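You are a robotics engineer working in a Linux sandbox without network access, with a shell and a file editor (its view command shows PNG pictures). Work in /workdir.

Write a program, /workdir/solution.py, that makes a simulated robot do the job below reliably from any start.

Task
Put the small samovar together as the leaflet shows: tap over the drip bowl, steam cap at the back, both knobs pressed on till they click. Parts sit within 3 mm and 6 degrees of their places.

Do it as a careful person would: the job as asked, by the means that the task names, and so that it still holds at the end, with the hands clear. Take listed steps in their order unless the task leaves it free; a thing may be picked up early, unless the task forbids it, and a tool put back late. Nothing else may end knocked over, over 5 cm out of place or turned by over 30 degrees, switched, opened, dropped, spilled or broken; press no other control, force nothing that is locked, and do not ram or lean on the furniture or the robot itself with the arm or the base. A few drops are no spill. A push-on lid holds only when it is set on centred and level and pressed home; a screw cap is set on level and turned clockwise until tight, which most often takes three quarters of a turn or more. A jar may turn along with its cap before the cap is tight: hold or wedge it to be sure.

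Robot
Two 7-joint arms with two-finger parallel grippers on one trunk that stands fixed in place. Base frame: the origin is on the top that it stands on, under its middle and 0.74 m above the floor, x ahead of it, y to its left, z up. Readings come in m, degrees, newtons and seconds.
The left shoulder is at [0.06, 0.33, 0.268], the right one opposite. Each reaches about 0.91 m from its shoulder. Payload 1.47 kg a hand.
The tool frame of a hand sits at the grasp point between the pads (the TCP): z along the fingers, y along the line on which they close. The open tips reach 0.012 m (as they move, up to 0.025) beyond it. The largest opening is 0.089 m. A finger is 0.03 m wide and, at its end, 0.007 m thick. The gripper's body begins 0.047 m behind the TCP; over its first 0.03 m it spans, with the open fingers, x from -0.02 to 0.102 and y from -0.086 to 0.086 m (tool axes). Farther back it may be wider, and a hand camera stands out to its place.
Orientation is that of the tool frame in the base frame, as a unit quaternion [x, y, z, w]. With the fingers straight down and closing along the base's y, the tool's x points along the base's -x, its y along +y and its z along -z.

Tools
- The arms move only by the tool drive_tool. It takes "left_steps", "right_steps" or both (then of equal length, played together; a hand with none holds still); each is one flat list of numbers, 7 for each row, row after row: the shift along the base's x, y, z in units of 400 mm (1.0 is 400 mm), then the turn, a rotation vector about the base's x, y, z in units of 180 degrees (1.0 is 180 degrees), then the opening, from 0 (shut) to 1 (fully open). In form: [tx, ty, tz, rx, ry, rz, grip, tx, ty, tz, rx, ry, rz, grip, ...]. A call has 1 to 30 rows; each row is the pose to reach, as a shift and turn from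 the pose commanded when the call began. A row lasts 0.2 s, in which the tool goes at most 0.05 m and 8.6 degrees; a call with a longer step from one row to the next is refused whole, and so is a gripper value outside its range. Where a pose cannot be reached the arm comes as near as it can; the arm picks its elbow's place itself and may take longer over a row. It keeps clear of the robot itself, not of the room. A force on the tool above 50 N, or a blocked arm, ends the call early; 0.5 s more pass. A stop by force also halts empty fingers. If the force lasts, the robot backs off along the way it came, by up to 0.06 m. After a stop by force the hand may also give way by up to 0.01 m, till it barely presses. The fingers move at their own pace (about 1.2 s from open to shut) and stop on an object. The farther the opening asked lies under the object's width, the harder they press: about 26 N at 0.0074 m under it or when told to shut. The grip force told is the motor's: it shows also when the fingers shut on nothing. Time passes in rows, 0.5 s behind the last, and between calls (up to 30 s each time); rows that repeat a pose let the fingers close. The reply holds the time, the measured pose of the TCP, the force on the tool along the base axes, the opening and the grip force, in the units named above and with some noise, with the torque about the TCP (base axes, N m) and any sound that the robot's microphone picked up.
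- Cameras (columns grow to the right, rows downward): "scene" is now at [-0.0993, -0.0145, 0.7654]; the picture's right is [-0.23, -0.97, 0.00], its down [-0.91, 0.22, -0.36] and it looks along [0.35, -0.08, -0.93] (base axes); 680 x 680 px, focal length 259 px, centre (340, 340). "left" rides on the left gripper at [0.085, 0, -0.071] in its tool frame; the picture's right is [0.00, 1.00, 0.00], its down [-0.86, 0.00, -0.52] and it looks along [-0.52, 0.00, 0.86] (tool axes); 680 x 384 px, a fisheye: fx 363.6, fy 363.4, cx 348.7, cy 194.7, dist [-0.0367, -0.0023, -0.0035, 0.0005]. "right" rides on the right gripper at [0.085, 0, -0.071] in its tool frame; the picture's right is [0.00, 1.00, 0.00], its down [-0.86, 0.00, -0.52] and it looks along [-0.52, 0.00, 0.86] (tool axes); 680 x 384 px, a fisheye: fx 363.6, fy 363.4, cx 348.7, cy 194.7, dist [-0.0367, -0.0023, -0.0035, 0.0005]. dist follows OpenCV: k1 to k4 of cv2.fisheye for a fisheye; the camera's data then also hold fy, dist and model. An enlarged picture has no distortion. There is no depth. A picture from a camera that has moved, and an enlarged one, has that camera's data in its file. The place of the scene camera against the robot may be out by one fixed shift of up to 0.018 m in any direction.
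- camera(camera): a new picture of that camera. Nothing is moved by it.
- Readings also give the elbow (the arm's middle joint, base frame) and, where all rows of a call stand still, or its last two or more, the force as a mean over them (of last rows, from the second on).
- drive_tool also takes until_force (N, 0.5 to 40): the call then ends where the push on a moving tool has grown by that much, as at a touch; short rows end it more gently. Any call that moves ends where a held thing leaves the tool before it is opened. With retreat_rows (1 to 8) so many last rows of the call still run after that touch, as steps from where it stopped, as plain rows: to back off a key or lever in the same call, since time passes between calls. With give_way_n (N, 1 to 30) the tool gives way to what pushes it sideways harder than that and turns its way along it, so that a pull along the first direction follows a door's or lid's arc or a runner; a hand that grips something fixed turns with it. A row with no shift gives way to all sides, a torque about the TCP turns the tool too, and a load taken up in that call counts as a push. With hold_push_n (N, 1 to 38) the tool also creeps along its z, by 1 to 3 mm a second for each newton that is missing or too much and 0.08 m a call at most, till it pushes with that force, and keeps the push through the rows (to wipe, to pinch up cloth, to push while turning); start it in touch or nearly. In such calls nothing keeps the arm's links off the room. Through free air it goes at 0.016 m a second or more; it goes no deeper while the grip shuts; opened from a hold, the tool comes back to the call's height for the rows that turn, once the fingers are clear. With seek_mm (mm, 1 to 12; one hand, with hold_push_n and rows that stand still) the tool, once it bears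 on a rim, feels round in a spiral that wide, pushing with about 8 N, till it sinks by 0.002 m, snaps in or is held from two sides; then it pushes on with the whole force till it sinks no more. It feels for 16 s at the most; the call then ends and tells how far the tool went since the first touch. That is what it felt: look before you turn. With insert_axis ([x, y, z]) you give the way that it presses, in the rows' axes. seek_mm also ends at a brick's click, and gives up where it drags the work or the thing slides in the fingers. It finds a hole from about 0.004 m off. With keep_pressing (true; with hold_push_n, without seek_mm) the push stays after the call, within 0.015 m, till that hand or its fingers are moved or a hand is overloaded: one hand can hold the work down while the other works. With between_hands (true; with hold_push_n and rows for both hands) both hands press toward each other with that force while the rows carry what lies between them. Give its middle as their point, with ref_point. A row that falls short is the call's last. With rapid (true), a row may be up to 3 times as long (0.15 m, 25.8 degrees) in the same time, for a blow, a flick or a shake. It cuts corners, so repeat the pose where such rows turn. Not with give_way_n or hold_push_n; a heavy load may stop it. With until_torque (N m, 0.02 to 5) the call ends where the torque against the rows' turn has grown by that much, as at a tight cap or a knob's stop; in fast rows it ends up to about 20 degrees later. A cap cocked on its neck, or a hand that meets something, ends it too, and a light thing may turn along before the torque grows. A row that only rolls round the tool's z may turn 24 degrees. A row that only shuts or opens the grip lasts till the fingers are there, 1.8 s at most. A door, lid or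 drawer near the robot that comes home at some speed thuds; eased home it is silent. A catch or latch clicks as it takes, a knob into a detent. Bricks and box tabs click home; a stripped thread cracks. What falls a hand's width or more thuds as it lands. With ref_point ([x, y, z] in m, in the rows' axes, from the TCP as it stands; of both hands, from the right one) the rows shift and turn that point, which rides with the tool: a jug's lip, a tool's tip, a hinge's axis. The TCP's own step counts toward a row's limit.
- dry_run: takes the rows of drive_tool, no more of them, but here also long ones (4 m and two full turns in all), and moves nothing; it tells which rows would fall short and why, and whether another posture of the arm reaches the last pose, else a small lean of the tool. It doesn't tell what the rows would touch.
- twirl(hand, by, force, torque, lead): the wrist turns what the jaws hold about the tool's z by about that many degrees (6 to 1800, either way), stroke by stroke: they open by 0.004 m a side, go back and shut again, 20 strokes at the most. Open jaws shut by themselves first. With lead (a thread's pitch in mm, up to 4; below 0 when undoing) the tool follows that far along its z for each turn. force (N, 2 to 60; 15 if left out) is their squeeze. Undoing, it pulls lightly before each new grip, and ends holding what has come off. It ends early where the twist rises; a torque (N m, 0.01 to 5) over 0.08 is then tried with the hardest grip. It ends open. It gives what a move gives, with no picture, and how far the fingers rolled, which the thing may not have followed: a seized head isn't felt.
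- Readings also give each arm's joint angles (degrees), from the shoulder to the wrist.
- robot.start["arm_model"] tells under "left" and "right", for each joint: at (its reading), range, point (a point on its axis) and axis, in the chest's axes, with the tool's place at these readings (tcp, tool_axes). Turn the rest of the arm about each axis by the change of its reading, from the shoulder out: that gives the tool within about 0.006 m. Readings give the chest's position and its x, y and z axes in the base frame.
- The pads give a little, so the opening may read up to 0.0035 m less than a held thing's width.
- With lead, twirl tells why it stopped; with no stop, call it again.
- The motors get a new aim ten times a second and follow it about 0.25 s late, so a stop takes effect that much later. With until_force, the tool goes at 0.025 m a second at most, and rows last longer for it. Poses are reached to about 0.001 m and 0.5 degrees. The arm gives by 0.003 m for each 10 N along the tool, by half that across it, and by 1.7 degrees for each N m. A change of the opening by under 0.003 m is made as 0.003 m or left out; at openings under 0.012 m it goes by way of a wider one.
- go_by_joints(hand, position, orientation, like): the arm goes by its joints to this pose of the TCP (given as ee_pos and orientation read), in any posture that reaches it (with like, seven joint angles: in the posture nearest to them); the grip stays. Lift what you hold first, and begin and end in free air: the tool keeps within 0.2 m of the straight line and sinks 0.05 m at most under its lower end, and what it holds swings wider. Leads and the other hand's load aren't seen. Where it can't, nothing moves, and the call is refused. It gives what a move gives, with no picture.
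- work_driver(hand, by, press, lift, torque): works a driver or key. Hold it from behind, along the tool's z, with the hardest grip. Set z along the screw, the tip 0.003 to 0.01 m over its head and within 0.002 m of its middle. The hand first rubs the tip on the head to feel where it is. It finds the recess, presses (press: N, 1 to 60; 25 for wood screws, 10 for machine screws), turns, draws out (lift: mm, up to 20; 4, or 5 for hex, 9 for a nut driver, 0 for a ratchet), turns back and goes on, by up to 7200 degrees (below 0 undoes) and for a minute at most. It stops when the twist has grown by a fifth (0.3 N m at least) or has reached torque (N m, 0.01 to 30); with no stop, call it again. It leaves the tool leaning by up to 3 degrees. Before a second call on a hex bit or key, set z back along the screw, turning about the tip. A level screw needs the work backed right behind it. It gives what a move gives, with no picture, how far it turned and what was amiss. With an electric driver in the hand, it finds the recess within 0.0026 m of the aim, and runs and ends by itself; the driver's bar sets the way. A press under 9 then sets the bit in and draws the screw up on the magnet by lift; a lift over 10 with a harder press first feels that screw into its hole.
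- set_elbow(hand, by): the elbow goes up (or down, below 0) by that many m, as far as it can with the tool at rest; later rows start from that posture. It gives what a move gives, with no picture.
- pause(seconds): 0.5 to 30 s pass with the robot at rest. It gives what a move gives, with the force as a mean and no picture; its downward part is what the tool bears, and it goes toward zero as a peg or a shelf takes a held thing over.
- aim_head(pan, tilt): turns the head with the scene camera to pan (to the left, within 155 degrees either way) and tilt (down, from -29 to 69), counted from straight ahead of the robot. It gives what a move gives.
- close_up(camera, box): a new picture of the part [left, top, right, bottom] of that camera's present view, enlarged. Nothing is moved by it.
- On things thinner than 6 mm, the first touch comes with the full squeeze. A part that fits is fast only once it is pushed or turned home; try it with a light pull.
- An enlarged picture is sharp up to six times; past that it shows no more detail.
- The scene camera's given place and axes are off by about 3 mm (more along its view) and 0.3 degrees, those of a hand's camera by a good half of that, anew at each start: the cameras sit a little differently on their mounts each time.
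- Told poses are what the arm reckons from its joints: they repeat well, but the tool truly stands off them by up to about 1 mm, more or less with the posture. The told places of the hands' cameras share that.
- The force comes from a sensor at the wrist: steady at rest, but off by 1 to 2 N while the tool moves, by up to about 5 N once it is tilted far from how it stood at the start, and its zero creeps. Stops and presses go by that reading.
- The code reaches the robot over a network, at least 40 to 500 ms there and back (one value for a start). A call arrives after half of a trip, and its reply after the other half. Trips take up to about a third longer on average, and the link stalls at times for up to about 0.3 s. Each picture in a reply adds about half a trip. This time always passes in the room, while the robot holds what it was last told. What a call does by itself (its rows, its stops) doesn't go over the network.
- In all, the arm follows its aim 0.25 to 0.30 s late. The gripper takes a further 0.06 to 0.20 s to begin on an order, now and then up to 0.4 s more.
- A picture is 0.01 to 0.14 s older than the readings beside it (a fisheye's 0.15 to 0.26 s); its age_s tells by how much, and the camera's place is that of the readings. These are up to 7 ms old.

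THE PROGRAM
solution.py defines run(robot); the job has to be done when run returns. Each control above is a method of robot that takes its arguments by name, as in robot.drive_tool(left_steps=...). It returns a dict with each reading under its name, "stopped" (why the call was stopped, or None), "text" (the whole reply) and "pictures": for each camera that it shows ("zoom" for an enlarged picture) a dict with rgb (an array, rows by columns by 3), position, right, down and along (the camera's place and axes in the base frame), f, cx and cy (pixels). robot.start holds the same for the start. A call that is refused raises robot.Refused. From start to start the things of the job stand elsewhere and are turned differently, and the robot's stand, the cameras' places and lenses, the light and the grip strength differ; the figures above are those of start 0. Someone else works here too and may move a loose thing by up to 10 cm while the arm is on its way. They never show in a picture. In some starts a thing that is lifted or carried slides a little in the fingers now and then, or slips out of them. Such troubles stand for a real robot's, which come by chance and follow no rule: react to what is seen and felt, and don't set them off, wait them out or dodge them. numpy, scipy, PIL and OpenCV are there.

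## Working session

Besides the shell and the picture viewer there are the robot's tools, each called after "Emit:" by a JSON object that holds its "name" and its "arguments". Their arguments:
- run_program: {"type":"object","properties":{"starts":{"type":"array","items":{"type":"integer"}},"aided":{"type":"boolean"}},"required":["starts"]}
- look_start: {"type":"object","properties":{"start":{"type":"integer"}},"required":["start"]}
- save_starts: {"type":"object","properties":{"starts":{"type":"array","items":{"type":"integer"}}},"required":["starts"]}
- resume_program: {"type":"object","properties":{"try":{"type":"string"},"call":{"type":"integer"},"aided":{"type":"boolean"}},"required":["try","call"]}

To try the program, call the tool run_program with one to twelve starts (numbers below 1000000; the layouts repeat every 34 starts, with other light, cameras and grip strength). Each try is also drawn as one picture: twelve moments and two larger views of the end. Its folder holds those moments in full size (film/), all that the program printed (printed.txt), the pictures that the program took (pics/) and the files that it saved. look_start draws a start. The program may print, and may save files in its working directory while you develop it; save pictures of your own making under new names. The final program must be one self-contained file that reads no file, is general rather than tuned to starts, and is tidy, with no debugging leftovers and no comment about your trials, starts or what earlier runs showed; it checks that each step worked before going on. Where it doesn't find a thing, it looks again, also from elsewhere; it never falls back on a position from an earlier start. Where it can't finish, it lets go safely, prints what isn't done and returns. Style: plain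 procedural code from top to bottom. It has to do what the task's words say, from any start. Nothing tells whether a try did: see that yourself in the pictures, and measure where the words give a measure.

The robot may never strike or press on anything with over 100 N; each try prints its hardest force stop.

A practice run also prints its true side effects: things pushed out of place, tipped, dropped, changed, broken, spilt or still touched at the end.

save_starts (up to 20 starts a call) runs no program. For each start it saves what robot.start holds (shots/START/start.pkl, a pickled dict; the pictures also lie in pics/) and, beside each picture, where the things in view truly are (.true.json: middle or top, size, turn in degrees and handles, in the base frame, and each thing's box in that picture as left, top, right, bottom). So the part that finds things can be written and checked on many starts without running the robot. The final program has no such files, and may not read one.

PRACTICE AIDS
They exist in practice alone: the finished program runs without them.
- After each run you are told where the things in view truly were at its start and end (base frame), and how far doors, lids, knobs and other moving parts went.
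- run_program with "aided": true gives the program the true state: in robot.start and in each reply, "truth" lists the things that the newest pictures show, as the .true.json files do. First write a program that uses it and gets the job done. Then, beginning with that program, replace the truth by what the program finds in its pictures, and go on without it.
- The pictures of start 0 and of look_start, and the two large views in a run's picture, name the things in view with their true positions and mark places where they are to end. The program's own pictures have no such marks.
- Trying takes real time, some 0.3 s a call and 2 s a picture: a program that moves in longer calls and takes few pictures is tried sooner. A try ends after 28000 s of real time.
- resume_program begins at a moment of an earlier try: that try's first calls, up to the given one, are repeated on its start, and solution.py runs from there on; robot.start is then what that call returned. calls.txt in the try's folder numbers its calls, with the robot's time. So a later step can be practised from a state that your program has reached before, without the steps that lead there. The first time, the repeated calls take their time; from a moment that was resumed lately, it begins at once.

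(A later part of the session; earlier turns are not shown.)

View /workdir/runs/002_start1/pics/000_scene.png

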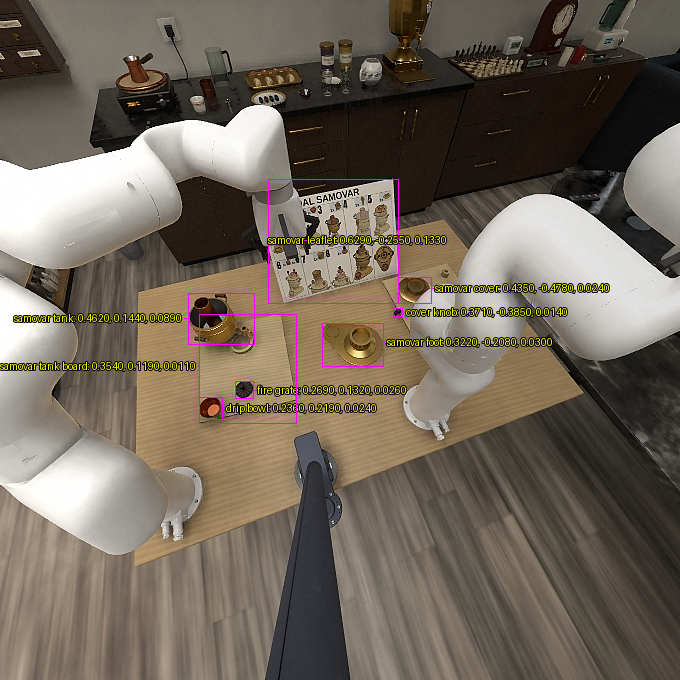

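```bash
cd /workdir; cat > tab.py <<'E'
import json,glob,pickle,collections,sys
T=collections.defaultdict(list)
for s in sorted(int(p.split('/')[1]) for p in glob.glob('shots/*')):
    th={}
    for c in ['scene','left','right']:
        j=json.load(open(f'shots/{s}/pics/000_{c}.true.json'))
        for t in j['things']:
            th[(t['name'],tuple(t['centre']))]=t
    for t in th.values(): T[t['name']].append((s,t))
    d=pickle.load(open(f'shots/{s}/start.pkl','rb'))
    print(s,d['left_ee_pos'],d['right_ee_pos'],d['head pan, tilt'],d['pictures']['scene']['position'],d['pictures']['scene']['f'],d['pictures']['left']['f'],d['pictures']['right']['f'])
for n,l in T.items():
    print(n)
    for s,t in l: print('  ',s,t['centre'],t['size'],t['yaw'],t['tilt'],t['foot_top_z'],{k:v for k,v in t.items() if k not in('name','centre','size','yaw','tilt','foot_top_z','box')} or '')
E
python3 tab.py
cat > solution.py <<'E'
import numpy as np
def run(robot):
    r=robot.close_up(camera='scene',box=[250,140,400,280])
    print(r['text'], {k:v for k,v in r['pictures']['zoom'].items() if k!='rgb'}, r['pictures']['zoom']['rgb'].shape)
    r=robot.close_up(camera='left',box=[40,80,450,370])
    print(r['text'], {k:v for k,v in r['pictures']['zoom'].items() if k!='rgb'}, r['pictures']['zoom']['rgb'].shape)
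    r=robot.close_up(camera='scene',box=[195,250,315,390])
    r=robot.close_up(camera='right',box=[400,120,680,310])
    r=robot.close_up(camera='left',box=[440,0,650,140])
E
```

```text
0 [0.4627, -0.0136, 0.3545] [0.0681, -0.7303, 0.3564] [-13.4, 68.8] [-0.0993 -0.0145  0.7654] 259.0 363.6 363.6
1 [0.4557, -0.0808, 0.2852] [0.0684, -0.7305, 0.357] [-18.6, 60.0] [-0.0882 -0.0241  0.776 ] 284.7 363.6 363.6
2 [0.4904, -0.0835, 0.2518] [0.0684, -0.7301, 0.2768] [-14.2, 59.4] [-0.0858 -0.0187  0.7768] 254.0 363.6 363.6
3 [0.4615, -0.0377, 0.2269] [0.068, -0.7307, 0.3383] [-16.1, 62.8] [-0.0913 -0.0197  0.7723] 299.8 363.6 363.6
4 [0.3892, -0.0403, 0.2828] [0.0681, -0.7299, 0.3166] [-17.6, 63.9] [-0.0933 -0.0211  0.771 ] 268.0 363.6 363.6
5 [0.4627, -0.0088, 0.327] [0.3984, -0.3778, 0.2869] [5.8, 59.9] [-0.0846  0.0076  0.7761] 280.8 363.6 363.6
6 [0.4608, -0.0428, 0.227] [0.0679, -0.7305, 0.3156] [-23.0, 65.8] [-0.0983 -0.0262  0.7688] 271.1 363.6 363.6
7 [0.4566, -0.077, 0.2592] [0.0682, -0.7301, 0.3451] [-13.3, 59.0] [-0.0851 -0.0178  0.7773] 289.9 363.6 363.6
8 [0.4589, -0.0622, 0.2272] [0.0679, -0.7303, 0.3571] [-16.2, 59.7] [-0.087  -0.0212  0.7763] 329.3 363.6 363.6
9 [0.3842, -0.0745, 0.3197] [0.0681, -0.7302, 0.3232] [-13.5, 61.3] [-0.0883 -0.0172  0.7742] 351.3 363.6 363.6
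10 [0.3803, 0.0916, 0.3378] [0.3837, -0.2579, 0.2856] [13.6, 59.3] [-0.0855  0.0181  0.7769] 328.7 363.6 363.6
11 [0.4507, 0.1048, 0.2498] [0.3812, -0.2617, 0.2994] [11.4, 57.5] [-0.0824  0.0157  0.7794] 268.6 363.6 363.6
12 [0.4565, -0.077, 0.2511] [0.0685, -0.7298, 0.3536] [-17.8, 60.5] [-0.0886 -0.0229  0.7753] 326.3 363.6 363.6
13 [0.4618, -0.0319, 0.3056] [0.0683, -0.7305, 0.3393] [-19.0, 63.1] [-0.0927 -0.0231  0.772 ] 294.6 363.6 363.6
14 [0.3612, 0.1513, 0.3143] [0.4375, -0.2407, 0.3136] [17.8, 60.2] [-0.0882  0.0231  0.7757] 348.8 363.6 363.6
15 [0.4461, 0.1207, 0.2882] [0.4221, -0.284, 0.275] [9.2, 65.6] [-0.0934  0.0108  0.7689] 350.7 363.6 363.6
16 [0.5276, 0.0234, 0.3012] [0.3729, -0.2736, 0.2994] [4.6, 61.7] [-0.0871  0.0058  0.7738] 319.4 363.6 363.6
17 [0.4616, -0.0229, 0.2936] [0.0683, -0.7306, 0.3224] [-17.0, 68.3] [-0.0996 -0.0184  0.7659] 259.6 363.6 363.6
18 [0.463, -0.0119, 0.2656] [0.0681, -0.7303, 0.3353] [-19.5, 50.8] [-0.0774 -0.0291  0.7891] 257.2 363.6 363.6
19 [0.3834, -0.0773, 0.3563] [0.0679, -0.7301, 0.3377] [-17.7, 65.3] [-0.0954 -0.0207  0.7693] 285.3 363.6 363.6
samovar foot
   0 [0.243, -0.113, 0.03] [0.143, 0.202, 0.06] 106.0 0 [0.0, 0.06] 
   1 [0.322, -0.208, 0.03] [0.143, 0.202, 0.06] 132.0 0 [0.0, 0.06] 
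   2 [0.388, -0.168, 0.03] [0.143, 0.202, 0.06] -177.0 0 [0.0, 0.06] 
   3 [0.338, -0.234, 0.03] [0.143, 0.202, 0.06] -71.0 0 [0.0, 0.06] 
   4 [0.263, -0.208, 0.03] [0.143, 0.202, 0.06] 19.0 0 [0.0, 0.06] 
   5 [0.25, 0.029, 0.03] [0.143, 0.202, 0.06] 111.0 0 [0.0, 0.06] 
   6 [0.377, -0.232, 0.03] [0.143, 0.202, 0.06] 73.0 0 [0.0, 0.06] 
   7 [0.427, -0.255, 0.03] [0.143, 0.202, 0.06] 2.0 0 [0.0, 0.06] 
   8 [0.239, -0.205, 0.03] [0.143, 0.202, 0.06] -1.0 0 [0.0, 0.06] 
   9 [0.239, -0.202, 0.03] [0.143, 0.202, 0.06] -9.0 0 [0.0, 0.06] 
   10 [0.219, 0.132, 0.03] [0.143, 0.202, 0.06] -27.0 0 [0.0, 0.06] 
   11 [0.268, 0.117, 0.03] [0.143, 0.202, 0.06] -66.0 0 [0.0, 0.06] 
   12 [0.377, -0.225, 0.03] [0.143, 0.202, 0.06] -10.0 0 [0.0, 0.06] 
   13 [0.355, -0.207, 0.03] [0.143, 0.202, 0.06] 73.0 0 [0.0, 0.06] 
   14 [0.311, 0.175, 0.03] [0.143, 0.202, 0.06] 164.0 0 [0.0, 0.06] 
   15 [0.382, 0.057, 0.03] [0.143, 0.202, 0.06] -32.0 0 [0.0, 0.06] 
   16 [0.235, 0.05, 0.03] [0.143, 0.202, 0.06] 3.0 0 [0.0, 0.06] 
   17 [0.239, -0.168, 0.03] [0.143, 0.202, 0.06] 8.0 0 [0.0, 0.06] 
   18 [0.385, -0.179, 0.03] [0.143, 0.202, 0.06] 159.0 0 [0.0, 0.06] 
   19 [0.218, -0.176, 0.03] [0.143, 0.202, 0.06] 105.0 0 [0.0, 0.06] 
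samovar tank
   0 [0.416, 0.191, 0.089] [0.164, 0.164, 0.16] 27.0 0 [0.009, 0.169] 
   1 [0.462, 0.144, 0.089] [0.164, 0.164, 0.16] -28.0 0 [0.009, 0.169] 
   2 [0.382, 0.233, 0.089] [0.164, 0.164, 0.16] 86.0 0 [0.009, 0.169] 
   3 [0.433, 0.179, 0.089] [0.164, 0.164, 0.16] -170.0 1 [0.008, 0.17] 
   4 [0.366, 0.188, 0.089] [0.164, 0.164, 0.16] 131.0 0 [0.009, 0.169] 
   5 [0.444, 0.427, 0.089] [0.164, 0.164, 0.16] 90.0 0 [0.009, 0.169] 
   6 [0.487, 0.107, 0.089] [0.164, 0.164, 0.16] -177.0 1 [0.008, 0.17] 
   7 [0.397, 0.214, 0.089] [0.164, 0.164, 0.16] -136.0 0 [0.009, 0.169] 
   8 [0.349, 0.172, 0.089] [0.164, 0.164, 0.16] 127.0 1 [0.008, 0.17] 
   9 [0.389, 0.261, 0.089] [0.164, 0.164, 0.16] 135.0 0 [0.009, 0.169] 
   10 [0.461, 0.48, 0.089] [0.164, 0.164, 0.16] 33.0 0 [0.009, 0.169] 
   11 [0.445, 0.51, 0.089] [0.164, 0.164, 0.16] -117.0 0 [0.009, 0.169] 
   12 [0.384, 0.141, 0.089] [0.164, 0.164, 0.16] 22.0 0 [0.009, 0.169] 
   13 [0.38, 0.163, 0.089] [0.164, 0.164, 0.16] 2.0 0 [0.009, 0.169] 
   14 [0.416, 0.54, 0.089] [0.164, 0.164, 0.16] 149.0 0 [0.009, 0.169] 
   15 [0.374, 0.348, 0.089] [0.164, 0.164, 0.16] 88.0 1 [0.008, 0.171] 
   16 [0.345, 0.318, 0.09] [0.164, 0.164, 0.16] -92.0 0 [0.01, 0.17] 
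   17 [0.328, 0.22, 0.089] [0.164, 0.164, 0.16] 151.0 0 [0.009, 0.169] 
   18 [0.597, 0.121, 0.066] [0.164, 0.164, 0.16] 158.0 47 [-0.066, 0.197] 
   19 [0.381, 0.175, 0.089] [0.164, 0.164, 0.16] -150.0 0 [0.009, 0.169] 
drip bowl
   0 [0.156, 0.25, 0.024] [0.056, 0.053, 0.03] 16.0 0 [0.009, 0.039] 
   1 [0.236, 0.219, 0.024] [0.056, 0.053, 0.03] -89.0 0 [0.009, 0.039] 
   2 [0.229, 0.204, 0.024] [0.056, 0.053, 0.03] -125.0 0 [0.009, 0.039] 
   3 [0.247, 0.241, 0.021] [0.056, 0.053, 0.03] -38.0 25 [-0.009, 0.051] 
   4 [0.196, 0.234, 0.024] [0.056, 0.053, 0.03] -117.0 0 [0.009, 0.039] 
   5 [0.176, 0.47, 0.024] [0.056, 0.053, 0.03] -72.0 0 [0.009, 0.039] 
   6 [0.198, 0.195, 0.021] [0.056, 0.053, 0.03] 126.0 26 [-0.009, 0.052] 
   7 [0.234, 0.128, 0.024] [0.056, 0.053, 0.03] -12.0 0 [0.009, 0.039] 
   8 [0.137, 0.236, 0.021] [0.056, 0.053, 0.03] 100.0 24 [-0.006, 0.048] 
   9 [0.215, 0.252, 0.024] [0.056, 0.053, 0.03] 38.0 0 [0.009, 0.039] 
   10 [0.272, 0.442, 0.024] [0.056, 0.053, 0.03] 9.0 0 [0.009, 0.039] 
   11 [0.258, 0.482, 0.024] [0.056, 0.053, 0.03] 169.0 0 [0.009, 0.039] 
   12 [0.24, 0.138, 0.024] [0.056, 0.053, 0.03] -172.0 0 [0.009, 0.039] 
   13 [0.195, 0.211, 0.02] [0.056, 0.053, 0.03] -178.0 21 [-0.006, 0.047] 
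   14 [0.149, 0.477, 0.024] [0.056, 0.053, 0.03] -91.0 0 [0.009, 0.04] 
   15 [0.201, 0.52, 0.022] [0.056, 0.053, 0.03] 53.0 28 [-0.01, 0.053] 
   16 [0.258, 0.462, 0.021] [0.056, 0.053, 0.03] -34.0 23 [-0.008, 0.049] 
   17 [0.104, 0.169, 0.024] [0.056, 0.053, 0.03] 41.0 0 [0.009, 0.039] 
   18 [0.216, 0.133, 0.024] [0.056, 0.053, 0.03] -100.0 0 [0.009, 0.039] 
   19 [0.107, 0.12, 0.024] [0.056, 0.053, 0.03] -84.0 0 [0.009, 0.039] 
fire grate
   0 [0.144, 0.141, 0.024] [0.05, 0.05, 0.034] -143.0 20 [-0.004, 0.052] 
   1 [0.269, 0.132, 0.026] [0.05, 0.05, 0.034] 35.0 0 [0.009, 0.043] 
   2 [0.225, -0.024, 0.026] [0.05, 0.05, 0.034] -143.0 0 [0.009, 0.043] 
   3 [0.258, 0.099, 0.026] [0.05, 0.05, 0.034] 51.0 0 [0.009, 0.043] 
   4 [0.155, -0.008, 0.026] [0.05, 0.05, 0.034] 174.0 0 [0.009, 0.043] 
   5 [0.259, 0.322, 0.026] [0.05, 0.05, 0.034] -11.0 0 [0.009, 0.043] 
   6 [0.302, 0.087, 0.026] [0.05, 0.05, 0.034] -89.0 0 [0.009, 0.043] 
   7 [0.424, 0.004, 0.026] [0.05, 0.05, 0.034] -129.0 0 [0.009, 0.043] 
   8 [0.136, 0.085, 0.026] [0.05, 0.05, 0.034] 66.0 0 [0.009, 0.043] 
   9 [0.151, 0.13, 0.023] [0.05, 0.05, 0.034] 64.0 17 [-0.003, 0.049] 
   10 [0.175, 0.347, 0.026] [0.05, 0.05, 0.034] -170.0 0 [0.009, 0.043] 
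   11 [0.224, 0.326, 0.026] [0.05, 0.05, 0.034] 142.0 0 [0.009, 0.043] 
   12 [0.2, -0.003, 0.025] [0.05, 0.05, 0.034] -135.0 23 [-0.004, 0.054] 
   13 [0.221, 0.074, 0.026] [0.05, 0.05, 0.034] -9.0 0 [0.009, 0.043] 
   14 [0.149, 0.56, 0.026] [0.05, 0.05, 0.034] -88.0 0 [0.009, 0.043] 
   15 [0.233, 0.431, 0.026] [0.05, 0.05, 0.034] -19.0 0 [0.009, 0.043] 
   16 [0.169, 0.238, 0.026] [0.05, 0.05, 0.034] 82.0 0 [0.009, 0.043] 
   17 [0.244, 0.002, 0.026] [0.05, 0.05, 0.034] -163.0 0 [0.009, 0.043] 
   18 [0.301, 0.188, 0.026] [0.05, 0.05, 0.034] 96.0 0 [0.009, 0.043] 
   19 [0.147, -0.014, 0.026] [0.05, 0.05, 0.034] 30.0 0 [0.009, 0.043] 
tap plug
   0 [0.352, -0.614, 0.027] [0.027, 0.016, 0.054] 50.0 0 [0.0, 0.054] 
   1 [0.312, -0.61, 0.036] [0.027, 0.016, 0.054] 69.0 0 [0.009, 0.063] 
   2 [0.505, -0.642, 0.036] [0.027, 0.016, 0.054] 101.0 0 [0.009, 0.063] 
   3 [0.256, -0.527, 0.036] [0.027, 0.016, 0.054] 87.0 0 [0.009, 0.063] 
   4 [0.381, -0.388, 0.027] [0.027, 0.016, 0.054] 23.0 0 [0.0, 0.054] 
   5 [0.466, -0.357, 0.027] [0.027, 0.016, 0.054] 25.0 0 [0.0, 0.054] 
   6 [0.264, -0.569, 0.036] [0.027, 0.016, 0.054] -154.0 0 [0.009, 0.063] 
   7 [0.466, -0.567, 0.036] [0.027, 0.016, 0.054] -84.0 0 [0.009, 0.063] 
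   8 [0.237, -0.575, 0.036] [0.027, 0.016, 0.054] -150.0 0 [0.009, 0.063] 
   9 [0.257, -0.556, 0.036] [0.027, 0.016, 0.054] -70.0 0 [0.009, 0.063] 
   10 [0.211, -0.29, 0.036] [0.027, 0.016, 0.054] -143.0 0 [0.009, 0.063] 
   11 [0.486, -0.33, 0.027] [0.027, 0.016, 0.054] 60.0 0 [0.0, 0.054] 
   12 [0.419, -0.613, 0.036] [0.027, 0.016, 0.054] -86.0 0 [0.009, 0.063] 
   13 [0.323, -0.665, 0.027] [0.027, 0.016, 0.054] -10.0 0 [0.0, 0.054] 
   14 [0.255, -0.295, 0.036] [0.027, 0.016, 0.054] -113.0 0 [0.009, 0.063] 
   15 [0.295, -0.263, 0.036] [0.027, 0.016, 0.054] 69.0 0 [0.009, 0.063] 
   16 [0.375, -0.336, 0.036] [0.027, 0.016, 0.054] -139.0 0 [0.009, 0.063] 
   17 [0.466, -0.517, 0.007] [0.027, 0.016, 0.054] 68.0 100 [-0.007, 0.021] 
   18 [0.424, -0.362, 0.007] [0.027, 0.016, 0.054] 152.0 100 [-0.007, 0.021] 
   19 [0.292, -0.603, 0.036] [0.027, 0.016, 0.054] 92.0 0 [0.009, 0.063] 
samovar cover
   0 [0.396, -0.395, 0.024] [0.114, 0.114, 0.029] 18.0 0 [0.009, 0.038] 
   1 [0.435, -0.478, 0.024] [0.114, 0.114, 0.029] -90.0 0 [0.009, 0.038] 
   2 [0.419, -0.396, 0.022] [0.114, 0.114, 0.029] 80.0 9 [-0.002, 0.046] 
   3 [0.463, -0.511, 0.024] [0.114, 0.114, 0.029] -159.0 0 [0.009, 0.038] 
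   4 [0.344, -0.481, 0.024] [0.114, 0.114, 0.029] -170.0 0 [0.009, 0.038] 
   5 [0.383, -0.207, 0.024] [0.114, 0.114, 0.029] 171.0 0 [0.009, 0.038] 
   6 [0.408, -0.448, 0.024] [0.114, 0.114, 0.029] -172.0 0 [0.009, 0.038] 
   7 [0.433, -0.481, 0.024] [0.114, 0.114, 0.029] -92.0 0 [0.009, 0.038] 
   8 [0.302, -0.401, 0.024] [0.114, 0.114, 0.029] 10.0 0 [0.009, 0.038] 
   9 [0.457, -0.491, 0.024] [0.114, 0.114, 0.029] -150.0 0 [0.009, 0.038] 
   10 [0.459, -0.191, 0.024] [0.114, 0.114, 0.029] 98.0 0 [0.009, 0.038] 
   11 [0.421, -0.172, 0.024] [0.114, 0.114, 0.029] 13.0 0 [0.009, 0.038] 
   12 [0.435, -0.421, 0.024] [0.114, 0.114, 0.029] -98.0 0 [0.009, 0.038] 
   13 [0.291, -0.384, 0.022] [0.114, 0.114, 0.029] 96.0 9 [-0.002, 0.046] 
   14 [0.443, -0.184, 0.024] [0.114, 0.114, 0.029] -89.0 0 [0.009, 0.038] 
   15 [0.415, -0.198, 0.024] [0.114, 0.114, 0.029] 110.0 0 [0.009, 0.038] 
   16 [0.383, -0.23, 0.024] [0.114, 0.114, 0.029] -90.0 0 [0.009, 0.038] 
   17 [0.33, -0.48, 0.024] [0.114, 0.114, 0.029] -90.0 0 [0.009, 0.038] 
   18 [0.415, -0.536, 0.024] [0.114, 0.114, 0.029] -179.0 0 [0.009, 0.038] 
   19 [0.33, -0.48, 0.024] [0.114, 0.114, 0.029] -90.0 0 [0.009, 0.038] 
steam cap
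   0 [0.227, -0.571, 0.021] [0.018, 0.018, 0.024] 135.0 0 [0.009, 0.033] 
   1 [0.263, -0.583, 0.021] [0.018, 0.018, 0.024] 24.0 0 [0.009, 0.033] 
   2 [0.228, -0.541, 0.021] [0.018, 0.018, 0.024] -62.0 0 [0.009, 0.033] 
   3 [0.202, -0.534, 0.021] [0.018, 0.018, 0.024] 124.0 0 [0.009, 0.033] 
   4 [0.148, -0.669, 0.009] [0.018, 0.018, 0.024] 2.0 90 [-0.001, 0.019] 
   5 [0.418, -0.392, 0.021] [0.018, 0.018, 0.024] 170.0 0 [0.009, 0.033] 
   6 [0.465, -0.537, 0.021] [0.018, 0.018, 0.024] 59.0 0 [0.009, 0.033] 
   7 [0.272, -0.635, 0.021] [0.018, 0.018, 0.024] -6.0 0 [0.009, 0.033] 
   8 [0.324, -0.613, 0.021] [0.018, 0.018, 0.024] 81.0 0 [0.009, 0.033] 
   9 [0.216, -0.534, 0.021] [0.018, 0.018, 0.024] -148.0 0 [0.009, 0.033] 
   10 [0.133, -0.268, 0.009] [0.018, 0.018, 0.024] -11.0 125 [-0.006, 0.025] 
   11 [0.221, -0.376, 0.009] [0.018, 0.018, 0.024] 178.0 90 [-0.003, 0.021] 
   12 [0.248, -0.634, 0.021] [0.018, 0.018, 0.024] -50.0 0 [0.009, 0.033] 
   13 [0.382, -0.63, 0.021] [0.018, 0.018, 0.024] 45.0 0 [0.009, 0.033] 
   14 [0.238, -0.195, 0.021] [0.018, 0.018, 0.024] -120.0 0 [0.009, 0.033] 
   15 [0.368, -0.332, 0.021] [0.018, 0.018, 0.024] 17.0 0 [0.009, 0.033] 
   16 [0.201, -0.396, 0.021] [0.018, 0.018, 0.024] 14.0 0 [0.009, 0.033] 
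   17 [0.357, -0.593, 0.021] [0.018, 0.018, 0.024] 113.0 0 [0.009, 0.033] 
   18 [0.316, -0.57, 0.021] [0.018, 0.018, 0.024] -43.0 0 [0.009, 0.033] 
   19 [0.199, -0.582, 0.021] [0.018, 0.018, 0.024] 71.0 0 [0.009, 0.033] 
samovar crown
   0 [0.202, -0.415, 0.029] [0.059, 0.059, 0.04] -90.0 0 [0.009, 0.049] 
   1 [0.229, -0.431, 0.029] [0.059, 0.059, 0.04] 146.0 0 [0.009, 0.049] 
   2 [0.394, -0.521, 0.029] [0.059, 0.059, 0.04] 48.0 0 [0.009, 0.049] 
   3 [0.207, -0.411, 0.026] [0.059, 0.059, 0.04] 28.0 16 [-0.003, 0.056] 
   4 [0.102, -0.47, 0.027] [0.059, 0.059, 0.04] 12.0 19 [-0.003, 0.058] 
   5 [0.23, -0.24, 0.029] [0.059, 0.059, 0.04] 170.0 0 [0.009, 0.049] 
   6 [0.215, -0.67, 0.025] [0.059, 0.059, 0.04] -55.0 13 [-0.003, 0.054] 
   7 [0.241, -0.483, 0.029] [0.059, 0.059, 0.04] 30.0 0 [0.009, 0.049] 
   8 [0.127, -0.507, 0.029] [0.059, 0.059, 0.04] 47.0 0 [0.009, 0.049] 
   9 [0.144, -0.584, 0.026] [0.059, 0.059, 0.04] -131.0 14 [-0.004, 0.055] 
   10 [0.193, -0.055, 0.029] [0.059, 0.059, 0.04] -66.0 0 [0.009, 0.049] 
   11 [0.216, -0.136, 0.029] [0.059, 0.059, 0.04] 6.0 0 [0.009, 0.049] 
   12 [0.249, -0.512, 0.029] [0.059, 0.059, 0.04] -55.0 0 [0.009, 0.049] 
   13 [0.24, -0.507, 0.029] [0.059, 0.059, 0.04] 33.0 0 [0.009, 0.049] 
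   14 [0.165, -0.048, 0.026] [0.059, 0.059, 0.04] -151.0 16 [-0.003, 0.056] 
   15 [0.205, -0.186, 0.029] [0.059, 0.059, 0.04] 65.0 0 [0.009, 0.049] 
   16 [0.173, -0.221, 0.029] [0.059, 0.059, 0.04] 81.0 0 [0.009, 0.049] 
   17 [0.136, -0.609, 0.029] [0.059, 0.059, 0.04] -129.0 0 [0.009, 0.049] 
   18 [0.194, -0.46, 0.026] [0.059, 0.059, 0.04] 40.0 16 [-0.004, 0.057] 
   19 [0.162, -0.416, 0.029] [0.059, 0.059, 0.04] 129.0 0 [0.009, 0.049] 
flue damper
   0 [0.166, -0.515, 0.029] [0.04, 0.04, 0.04] 17.0 0 [0.009, 0.049] 
   1 [0.199, -0.599, 0.024] [0.04, 0.04, 0.04] 119.0 22 [-0.005, 0.053] 
   2 [0.224, -0.614, 0.029] [0.04, 0.04, 0.04] -57.0 0 [0.009, 0.049] 
   3 [0.305, -0.631, 0.029] [0.04, 0.04, 0.04] -100.0 0 [0.009, 0.049] 
   4 [0.094, -0.626, 0.024] [0.04, 0.04, 0.04] 177.0 23 [-0.002, 0.051] 
   5 [0.184, -0.392, 0.029] [0.04, 0.04, 0.04] 63.0 0 [0.009, 0.049] 
   6 [0.208, -0.45, 0.029] [0.04, 0.04, 0.04] 141.0 0 [0.009, 0.049] 
   7 [0.219, -0.587, 0.029] [0.04, 0.04, 0.04] -43.0 0 [0.009, 0.049] 
   8 [0.423, -0.557, 0.025] [0.04, 0.04, 0.04] -117.0 31 [-0.007, 0.056] 
   9 [0.283, -0.494, 0.029] [0.04, 0.04, 0.04] 12.0 0 [0.009, 0.049] 
   10 [0.147, -0.199, 0.025] [0.04, 0.04, 0.04] 104.0 29 [-0.005, 0.054] 
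   11 [0.374, -0.322, 0.029] [0.04, 0.04, 0.04] -165.0 0 [0.009, 0.049] 
   12 [0.343, -0.521, 0.029] [0.04, 0.04, 0.04] -178.0 0 [0.009, 0.049] 
   13 [0.231, -0.646, 0.029] [0.04, 0.04, 0.04] -48.0 0 [0.009, 0.049] 
   14 [0.155, -0.241, 0.029] [0.04, 0.04, 0.04] -59.0 0 [0.009, 0.049] 
   15 [0.227, -0.362, 0.024] [0.04, 0.04, 0.04] -28.0 23 [-0.005, 0.053] 
   16 [0.461, -0.333, 0.029] [0.04, 0.04, 0.04] -171.0 0 [0.009, 0.049] 
   17 [0.255, -0.648, 0.029] [0.04, 0.04, 0.04] 180.0 0 [0.009, 0.049] 
   18 [0.23, -0.659, 0.024] [0.04, 0.04, 0.04] 48.0 20 [-0.005, 0.052] 
   19 [0.278, -0.67, 0.024] [0.04, 0.04, 0.04] -100.0 24 [-0.003, 0.052] 
cover knob
   0 [0.222, -0.329, 0.013] [0.019, 0.019, 0.025] 33.0 180 [0.0, 0.025] 
   0 [0.269, -0.411, 0.019] [0.019, 0.019, 0.025] 154.0 93 [0.008, 0.029] 
   1 [0.371, -0.385, 0.014] [0.019, 0.019, 0.025] 67.0 44 [-0.003, 0.031] 
   1 [0.27, -0.537, 0.019] [0.019, 0.019, 0.025] 56.0 93 [0.008, 0.029] 
   2 [0.29, -0.455, 0.018] [0.019, 0.019, 0.025] 79.0 93 [0.007, 0.03] 
   2 [0.289, -0.527, 0.018] [0.019, 0.019, 0.025] 55.0 93 [0.007, 0.03] 
   3 [0.322, -0.397, 0.013] [0.019, 0.019, 0.025] 124.0 143 [-0.004, 0.03] 
   3 [0.216, -0.48, 0.018] [0.019, 0.019, 0.025] 129.0 93 [0.007, 0.03] 
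   4 [0.229, -0.459, 0.018] [0.019, 0.019, 0.025] 94.0 93 [0.007, 0.03] 
   4 [0.211, -0.55, 0.018] [0.019, 0.019, 0.025] -47.0 93 [0.007, 0.03] 
   5 [0.259, -0.176, 0.019] [0.019, 0.019, 0.025] 76.0 93 [0.008, 0.029] 
   5 [0.289, -0.234, 0.019] [0.019, 0.019, 0.025] -84.0 93 [0.008, 0.029] 
   6 [0.281, -0.423, 0.019] [0.019, 0.019, 0.025] 106.0 93 [0.008, 0.029] 
   6 [0.264, -0.518, 0.019] [0.019, 0.019, 0.025] -82.0 93 [0.008, 0.029] 
   7 [0.276, -0.391, 0.019] [0.019, 0.019, 0.025] -71.0 93 [0.008, 0.029] 
   7 [0.356, -0.437, 0.019] [0.019, 0.019, 0.025] 83.0 93 [0.008, 0.029] 
   8 [0.185, -0.42, 0.019] [0.019, 0.019, 0.025] 101.0 93 [0.008, 0.029] 
   8 [0.248, -0.534, 0.019] [0.019, 0.019, 0.025] -162.0 93 [0.005, 0.032] 
   9 [0.258, -0.377, 0.019] [0.019, 0.019, 0.025] 157.0 93 [0.008, 0.029] 
   9 [0.28, -0.415, 0.019] [0.019, 0.019, 0.025] 117.0 93 [0.008, 0.029] 
   10 [0.256, -0.178, 0.019] [0.019, 0.019, 0.025] -58.0 93 [0.008, 0.029] 
   10 [0.297, -0.202, 0.019] [0.019, 0.019, 0.025] 63.0 93 [0.008, 0.029] 
   11 [0.31, -0.167, 0.019] [0.019, 0.019, 0.025] 120.0 93 [0.008, 0.029] 
   11 [0.255, -0.268, 0.019] [0.019, 0.019, 0.025] -153.0 93 [0.008, 0.029] 
   12 [0.171, -0.383, 0.009] [0.019, 0.019, 0.025] 63.0 93 [-0.002, 0.021] 
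   12 [0.333, -0.465, 0.019] [0.019, 0.019, 0.025] 57.0 93 [0.008, 0.029] 
   13 [0.196, -0.419, 0.012] [0.019, 0.019, 0.025] 162.0 110 [-0.003, 0.026] 
   13 [0.323, -0.549, 0.019] [0.019, 0.019, 0.025] -50.0 93 [0.008, 0.029] 
   14 [0.236, -0.059, 0.019] [0.019, 0.019, 0.025] -166.0 93 [0.008, 0.029] 
   14 [0.249, -0.115, 0.019] [0.019, 0.019, 0.025] -71.0 93 [0.008, 0.029] 
   15 [0.272, -0.162, 0.019] [0.019, 0.019, 0.025] -33.0 93 [0.008, 0.029] 
   15 [0.283, -0.219, 0.019] [0.019, 0.019, 0.025] -87.0 93 [0.008, 0.029] 
   16 [0.278, -0.185, 0.022] [0.019, 0.019, 0.025] -90.0 0 [0.009, 0.034] 
   16 [0.246, -0.227, 0.019] [0.019, 0.019, 0.025] 96.0 93 [0.008, 0.029] 
   17 [0.272, -0.355, 0.009] [0.019, 0.019, 0.025] -169.0 79 [-0.004, 0.022] 
   17 [0.216, -0.556, 0.019] [0.019, 0.019, 0.025] -9.0 93 [0.008, 0.029] 
   18 [0.299, -0.369, 0.013] [0.019, 0.019, 0.025] 79.0 0 [0.0, 0.025] 
   18 [0.276, -0.504, 0.018] [0.019, 0.019, 0.025] 107.0 93 [0.007, 0.03] 
   19 [0.156, -0.491, 0.019] [0.019, 0.019, 0.025] 91.0 93 [0.008, 0.029] 
   19 [0.085, -0.517, 0.009] [0.019, 0.019, 0.025] 134.0 93 [-0.004, 0.023] 
samovar leaflet
   0 [0.581, -0.151, 0.133] [0.42, 0.193, 0.265] -89.0 0 [0.0, 0.265] 
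   1 [0.629, -0.255, 0.133] [0.42, 0.193, 0.265] -90.0 0 [0.0, 0.265] 
   2 [0.628, -0.215, 0.133] [0.42, 0.193, 0.265] -90.0 0 [0.0, 0.265] 
   3 [0.628, -0.215, 0.133] [0.42, 0.193, 0.265] -90.0 0 [0.0, 0.265] 
   4 [0.529, -0.227, 0.133] [0.42, 0.193, 0.265] -89.0 0 [0.0, 0.265] 
   5 [0.584, 0.068, 0.133] [0.42, 0.193, 0.265] -90.0 0 [0.0, 0.265] 
   6 [0.628, -0.215, 0.133] [0.42, 0.193, 0.265] -90.0 0 [0.0, 0.265] 
   7 [0.632, -0.238, 0.133] [0.42, 0.193, 0.265] -90.0 0 [0.0, 0.265] 
   8 [0.528, -0.225, 0.133] [0.42, 0.193, 0.265] -91.0 0 [0.0, 0.265] 
   9 [0.578, -0.165, 0.133] [0.42, 0.193, 0.265] -90.0 0 [0.0, 0.265] 
   10 [0.578, 0.135, 0.133] [0.42, 0.193, 0.265] -90.0 0 [0.0, 0.265] 
   11 [0.608, 0.045, 0.133] [0.42, 0.193, 0.265] -90.0 0 [0.0, 0.265] 
   12 [0.628, -0.215, 0.133] [0.42, 0.193, 0.265] -90.0 0 [0.0, 0.265] 
   13 [0.631, -0.194, 0.133] [0.42, 0.193, 0.265] -92.0 0 [0.0, 0.265] 
   14 [0.576, 0.144, 0.133] [0.42, 0.193, 0.265] -89.0 0 [0.0, 0.265] 
   15 [0.622, 0.066, 0.133] [0.42, 0.193, 0.265] -89.0 0 [0.0, 0.265] 
   16 [0.578, 0.035, 0.133] [0.42, 0.193, 0.265] -90.0 0 [0.0, 0.265] 
   17 [0.528, -0.215, 0.133] [0.42, 0.193, 0.265] -90.0 0 [0.0, 0.265] 
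   18 [0.634, -0.255, 0.133] [0.42, 0.193, 0.265] -91.0 0 [0.0, 0.265] 
   19 [0.524, -0.176, 0.133] [0.42, 0.193, 0.265] -90.0 0 [0.0, 0.265] 
samovar tank board
   0 [0.303, 0.145, 0.011] [0.26, 0.3, 0.022] -91.0 0 [0.0, 0.022] 
   1 [0.354, 0.119, 0.011] [0.26, 0.3, 0.022] -95.0 0 [0.0, 0.022] 
   2 [0.34, 0.111, 0.011] [0.26, 0.3, 0.022] -83.0 0 [0.0, 0.022] 
   3 [0.355, 0.093, 0.011] [0.26, 0.3, 0.022] -94.0 0 [0.0, 0.022] 
   4 [0.241, 0.11, 0.011] [0.26, 0.3, 0.022] -90.0 0 [0.0, 0.022] 
   6 [0.359, 0.073, 0.011] [0.26, 0.3, 0.022] -89.0 0 [0.0, 0.022] 
   7 [0.356, 0.096, 0.011] [0.26, 0.3, 0.022] -88.0 0 [0.0, 0.022] 
   8 [0.26, 0.095, 0.011] [0.26, 0.3, 0.022] -90.0 0 [0.0, 0.022] 
   9 [0.313, 0.127, 0.011] [0.26, 0.3, 0.022] -91.0 0 [0.0, 0.022] 
   11 [0.352, 0.436, 0.011] [0.26, 0.3, 0.022] -88.0 0 [0.0, 0.022] 
   12 [0.349, 0.093, 0.011] [0.26, 0.3, 0.022] -85.0 0 [0.0, 0.022] 
   13 [0.333, 0.07, 0.011] [0.26, 0.3, 0.022] -101.0 0 [0.0, 0.022] 
   14 [0.296, 0.456, 0.011] [0.26, 0.3, 0.022] -87.0 0 [0.0, 0.022] 
   15 [0.342, 0.381, 0.011] [0.26, 0.3, 0.022] -90.0 0 [0.0, 0.022] 
   17 [0.247, 0.107, 0.011] [0.26, 0.3, 0.022] -87.0 0 [0.0, 0.022] 
   18 [0.36, 0.095, 0.011] [0.26, 0.3, 0.022] -90.0 0 [0.0, 0.022] 
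   19 [0.248, 0.117, 0.011] [0.26, 0.3, 0.022] -85.0 0 [0.0, 0.022] 
samovar parts board
   2 [0.361, -0.537, 0.015] [0.26, 0.3, 0.03] -92.0 0 [0.0, 0.03] 
   4 [0.26, -0.525, 0.015] [0.26, 0.3, 0.03] -90.0 0 [0.0, 0.03] 
   5 [0.31, -0.275, 0.015] [0.26, 0.3, 0.03] -90.0 0 [0.0, 0.03] 
   10 [0.31, -0.175, 0.015] [0.26, 0.3, 0.03] -90.0 0 [0.0, 0.03] 
   11 [0.33, -0.235, 0.015] [0.26, 0.3, 0.03] -93.0 0 [0.0, 0.03] 
   14 [0.299, -0.182, 0.015] [0.26, 0.3, 0.03] -95.0 0 [0.0, 0.03] 
   15 [0.349, -0.217, 0.015] [0.26, 0.3, 0.03] -90.0 0 [0.0, 0.03] 
   16 [0.313, -0.275, 0.015] [0.26, 0.3, 0.03] -90.0 0 [0.0, 0.03] 
   17 [0.26, -0.525, 0.015] [0.26, 0.3, 0.03] -90.0 0 [0.0, 0.03] 
   19 [0.26, -0.525, 0.015] [0.26, 0.3, 0.03] -90.0 0 [0.0, 0.03] 
```

Emit:
{"name": "run_program", "arguments": {"starts": [0], "aided": true}}

```text
start 0: the program ran to its end; ended at 2 s after 5 calls; force stops 0; side effects: none; picture: runs/003_start0/film.png
truly, at the start (base frame, m): samovar foot middle [0.243, -0.113, 0.03], turned 106.0 degrees; samovar tank middle [0.416, 0.191, 0.089], turned 27.0 degrees; drip bowl middle [0.156, 0.25, 0.024], turned 16.0 degrees; fire grate middle [0.144, 0.141, 0.024], turned -143.0 degrees; tap plug middle [0.352, -0.614, 0.027], turned 50.0 degrees; samovar cover middle [0.396, -0.395, 0.024], turned 18.0 degrees; steam cap middle [0.227, -0.571, 0.021], turned 135.0 degrees; samovar crown middle [0.202, -0.415, 0.029], turned -90.0 degrees; flue damper middle [0.166, -0.515, 0.029], turned 17.0 degrees; cover knob middle [0.222, -0.329, 0.013], turned 33.0 degrees; cover knob middle [0.269, -0.411, 0.019], turned 154.0 degrees; samovar leaflet middle [0.581, -0.151, 0.133], turned -89.0 degrees; samovar tank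 board middle [0.303, 0.145, 0.011], turned -91.0 degrees
truly, at the end (base frame, m): samovar foot middle [0.243, -0.113, 0.03], turned 106.0 degrees; samovar tank middle [0.416, 0.191, 0.089], turned 27.0 degrees; drip bowl middle [0.156, 0.25, 0.024], turned 16.0 degrees; fire grate middle [0.144, 0.141, 0.024], turned -143.0 degrees; tap plug middle [0.352, -0.614, 0.027], turned 50.0 degrees; samovar cover middle [0.396, -0.395, 0.024], turned 18.0 degrees; steam cap middle [0.227, -0.571, 0.021], turned 135.0 degrees; samovar crown middle [0.202, -0.415, 0.029], turned -90.0 degrees; flue damper middle [0.166, -0.515, 0.029], turned 17.0 degrees; cover knob middle [0.222, -0.329, 0.013], turned 33.0 degrees; cover knob middle [0.269, -0.411, 0.019], turned 154.0 degrees; samovar leaflet middle [0.581, -0.151, 0.133], turned -89.0 degrees; samovar tank board middle [0.303, 0.145, 0.011], turned -91.0 degrees
4.53 times; it has an f, cx and cy of its own {'position': array([-0.0993, -0.0145,  0.7654]), 'right': array([-0.2322, -0.9727,  0.    ]), 'down': array([-0.9066,  0.2164, -0.3624]), 'along': array([ 0.3525, -0.0841, -0.932 ]), 'f': 1174.3, 'cx': 408.0, 'cy': 929.3, 'age_s': 0.033} (680, 680, 3)
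1.08 times; it has an f, cx and cy of its own {'position': array([ 0.3779, -0.013 ,  0.4244]), 'right': array([-1.4e-03,  1.0e+00, -6.0e-04]), 'down': array([0.8562, 0.0015, 0.5167]), 'along': array([ 5.167e-01,  2.000e-04, -8.562e-01]), 'f': 391.5, 'cx': 556.0, 'cy': 275.3, 'age_s': 0.21} (680, 680, 3)
```

```bash
cd /workdir; ls -R runs/003_start0; cat runs/003_start0/calls.txt
```

```text
runs/003_start0:
calls.txt
film
film.png
pics
printed.txt
solution.py

runs/003_start0/film:
00_0s.png
01_0s.png
02_0s.png
03_0s.png
04_0s.png
05_0s.png
06_2s.png
07_2s.png
08_2s.png
09_2s.png
10_2s.png
11_2s.png

runs/003_start0/pics:
000_left.json
000_left.png
000_right.json
000_right.png
000_scene.json
000_scene.png
001_zoom.json
001_zoom.png
002_zoom.json
002_zoom.png
003_zoom.json
003_zoom.png
004_zoom.json
004_zoom.png
005_zoom.json
005_zoom.png
1 0.2 s close_up
2 0.5 s close_up
3 0.8 s close_up
4 1.1 s close_up
5 1.4 s close_up
```

View /workdir/runs/003_start0/film.png

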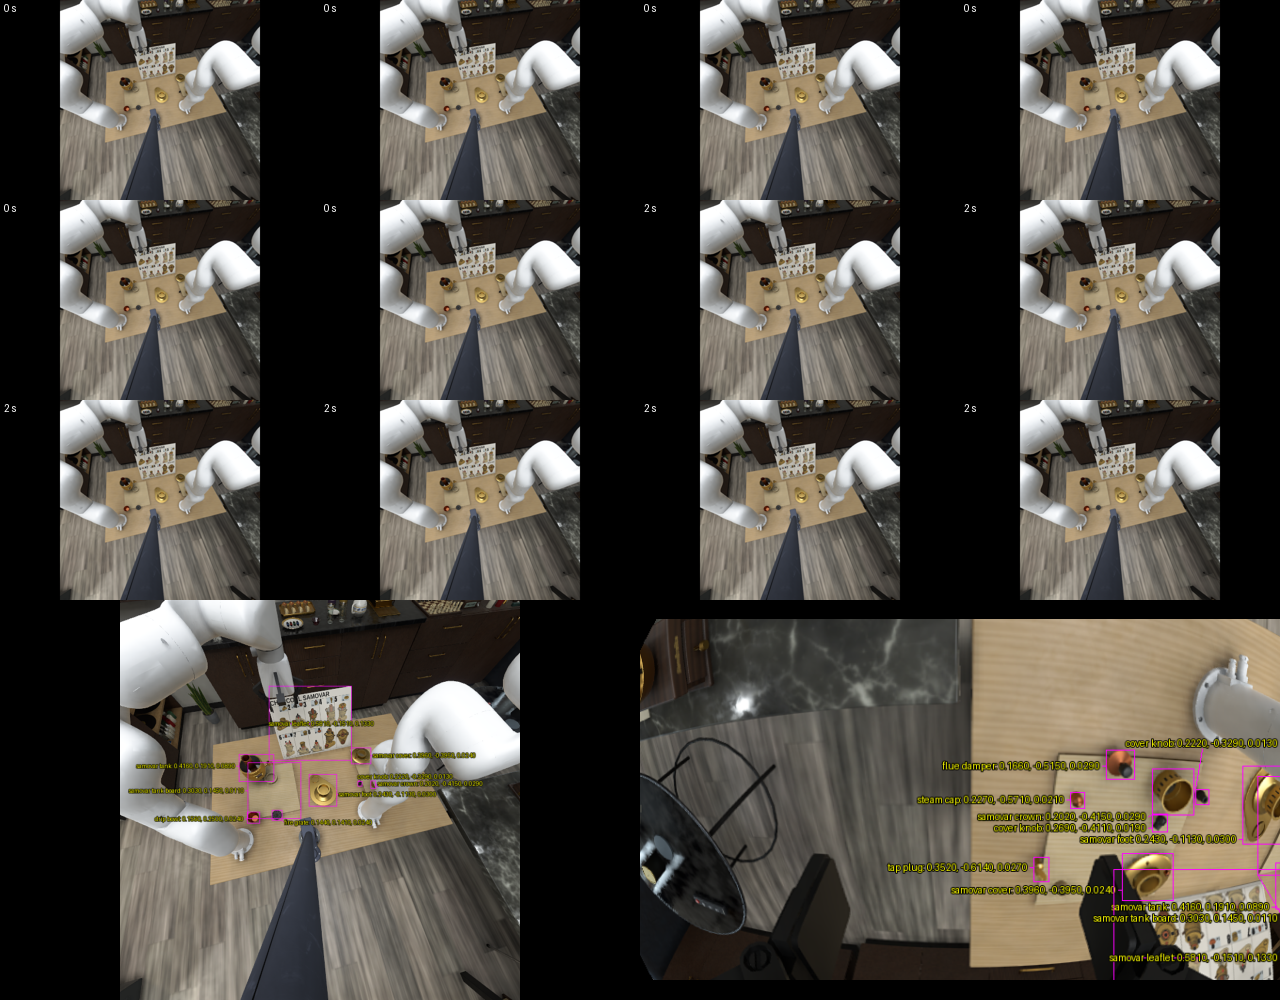

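View /workdir/runs/003_start0/pics/001_zoom.png

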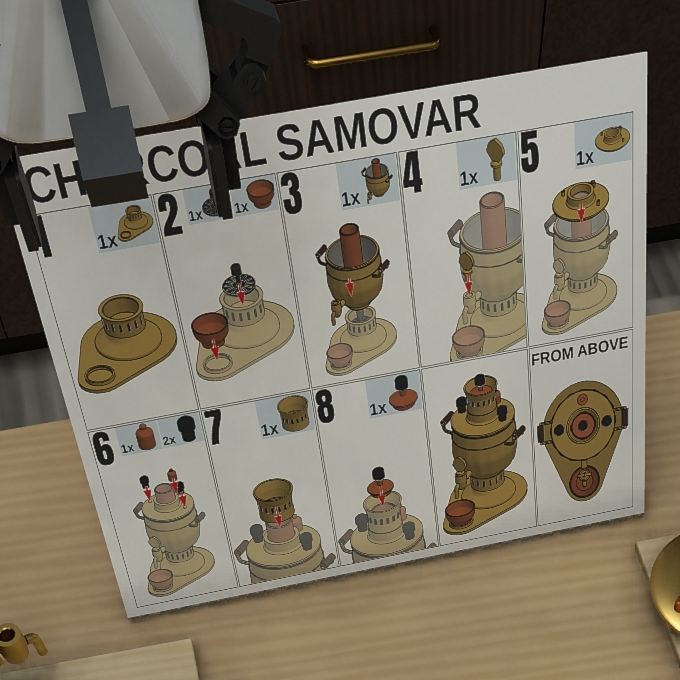

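View /workdir/runs/003_start0/pics/003_zoom.png

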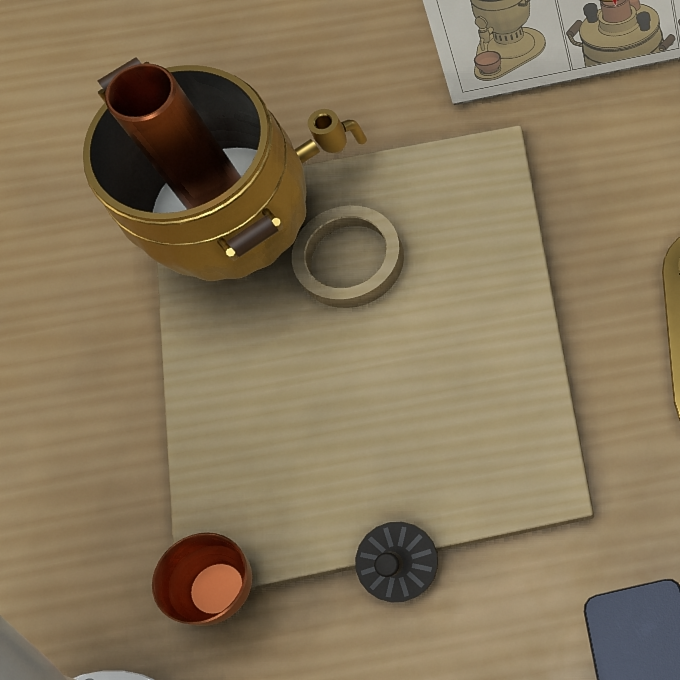

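View /workdir/runs/003_start0/pics/004_zoom.png

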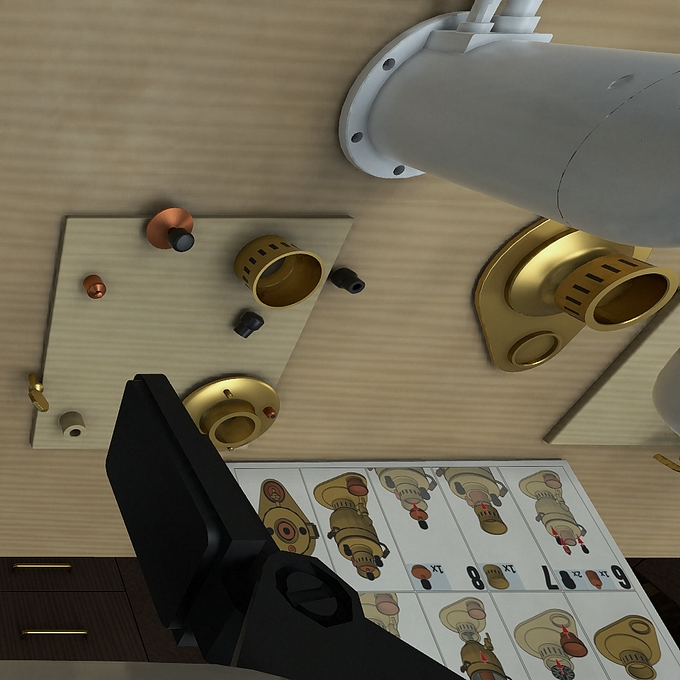

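```bash
cd /workdir; cat > solution.py <<'E'
import numpy as np, os, sys, time
def run(robot):
    print(os.getcwd(), os.listdir('.'), os.cpu_count(), sys.version, sys.path)
    print([a for a in dir(robot) if not a.startswith('_')])
    t=time.time(); a=np.random.rand(1000,1000); b=a@a; print(time.time()-t)
    for box in ([335,205,395,265],[270,215,335,280],[290,165,350,225],[335,160,395,220]):
        r=robot.close_up(camera='scene',box=box)
        print(r.keys(), r['text'])
    r=robot.drive_tool(left_steps=[0,0,0.05,0,0,0,1])
    print(r['text'], r['pictures'].keys(), [k for k in r])
    r=robot.dry_run(left_steps=[0,0,2.05,0,0,0,1])
    print(r['text'], r['pictures'].keys(), [k for k in r])
    r=robot.camera(camera='left')
    print(r['text'], r['pictures'].keys(), [k for k in r])
    r=robot.pause(seconds=0.5)
    print(r['text'], r['pictures'].keys(), [k for k in r])
    r=robot.aim_head(pan=0,tilt=60)
    print(r['text'], r['pictures'].keys(), [k for k in r])
    print(r['truth'])
E
```

```text
(no output)
```

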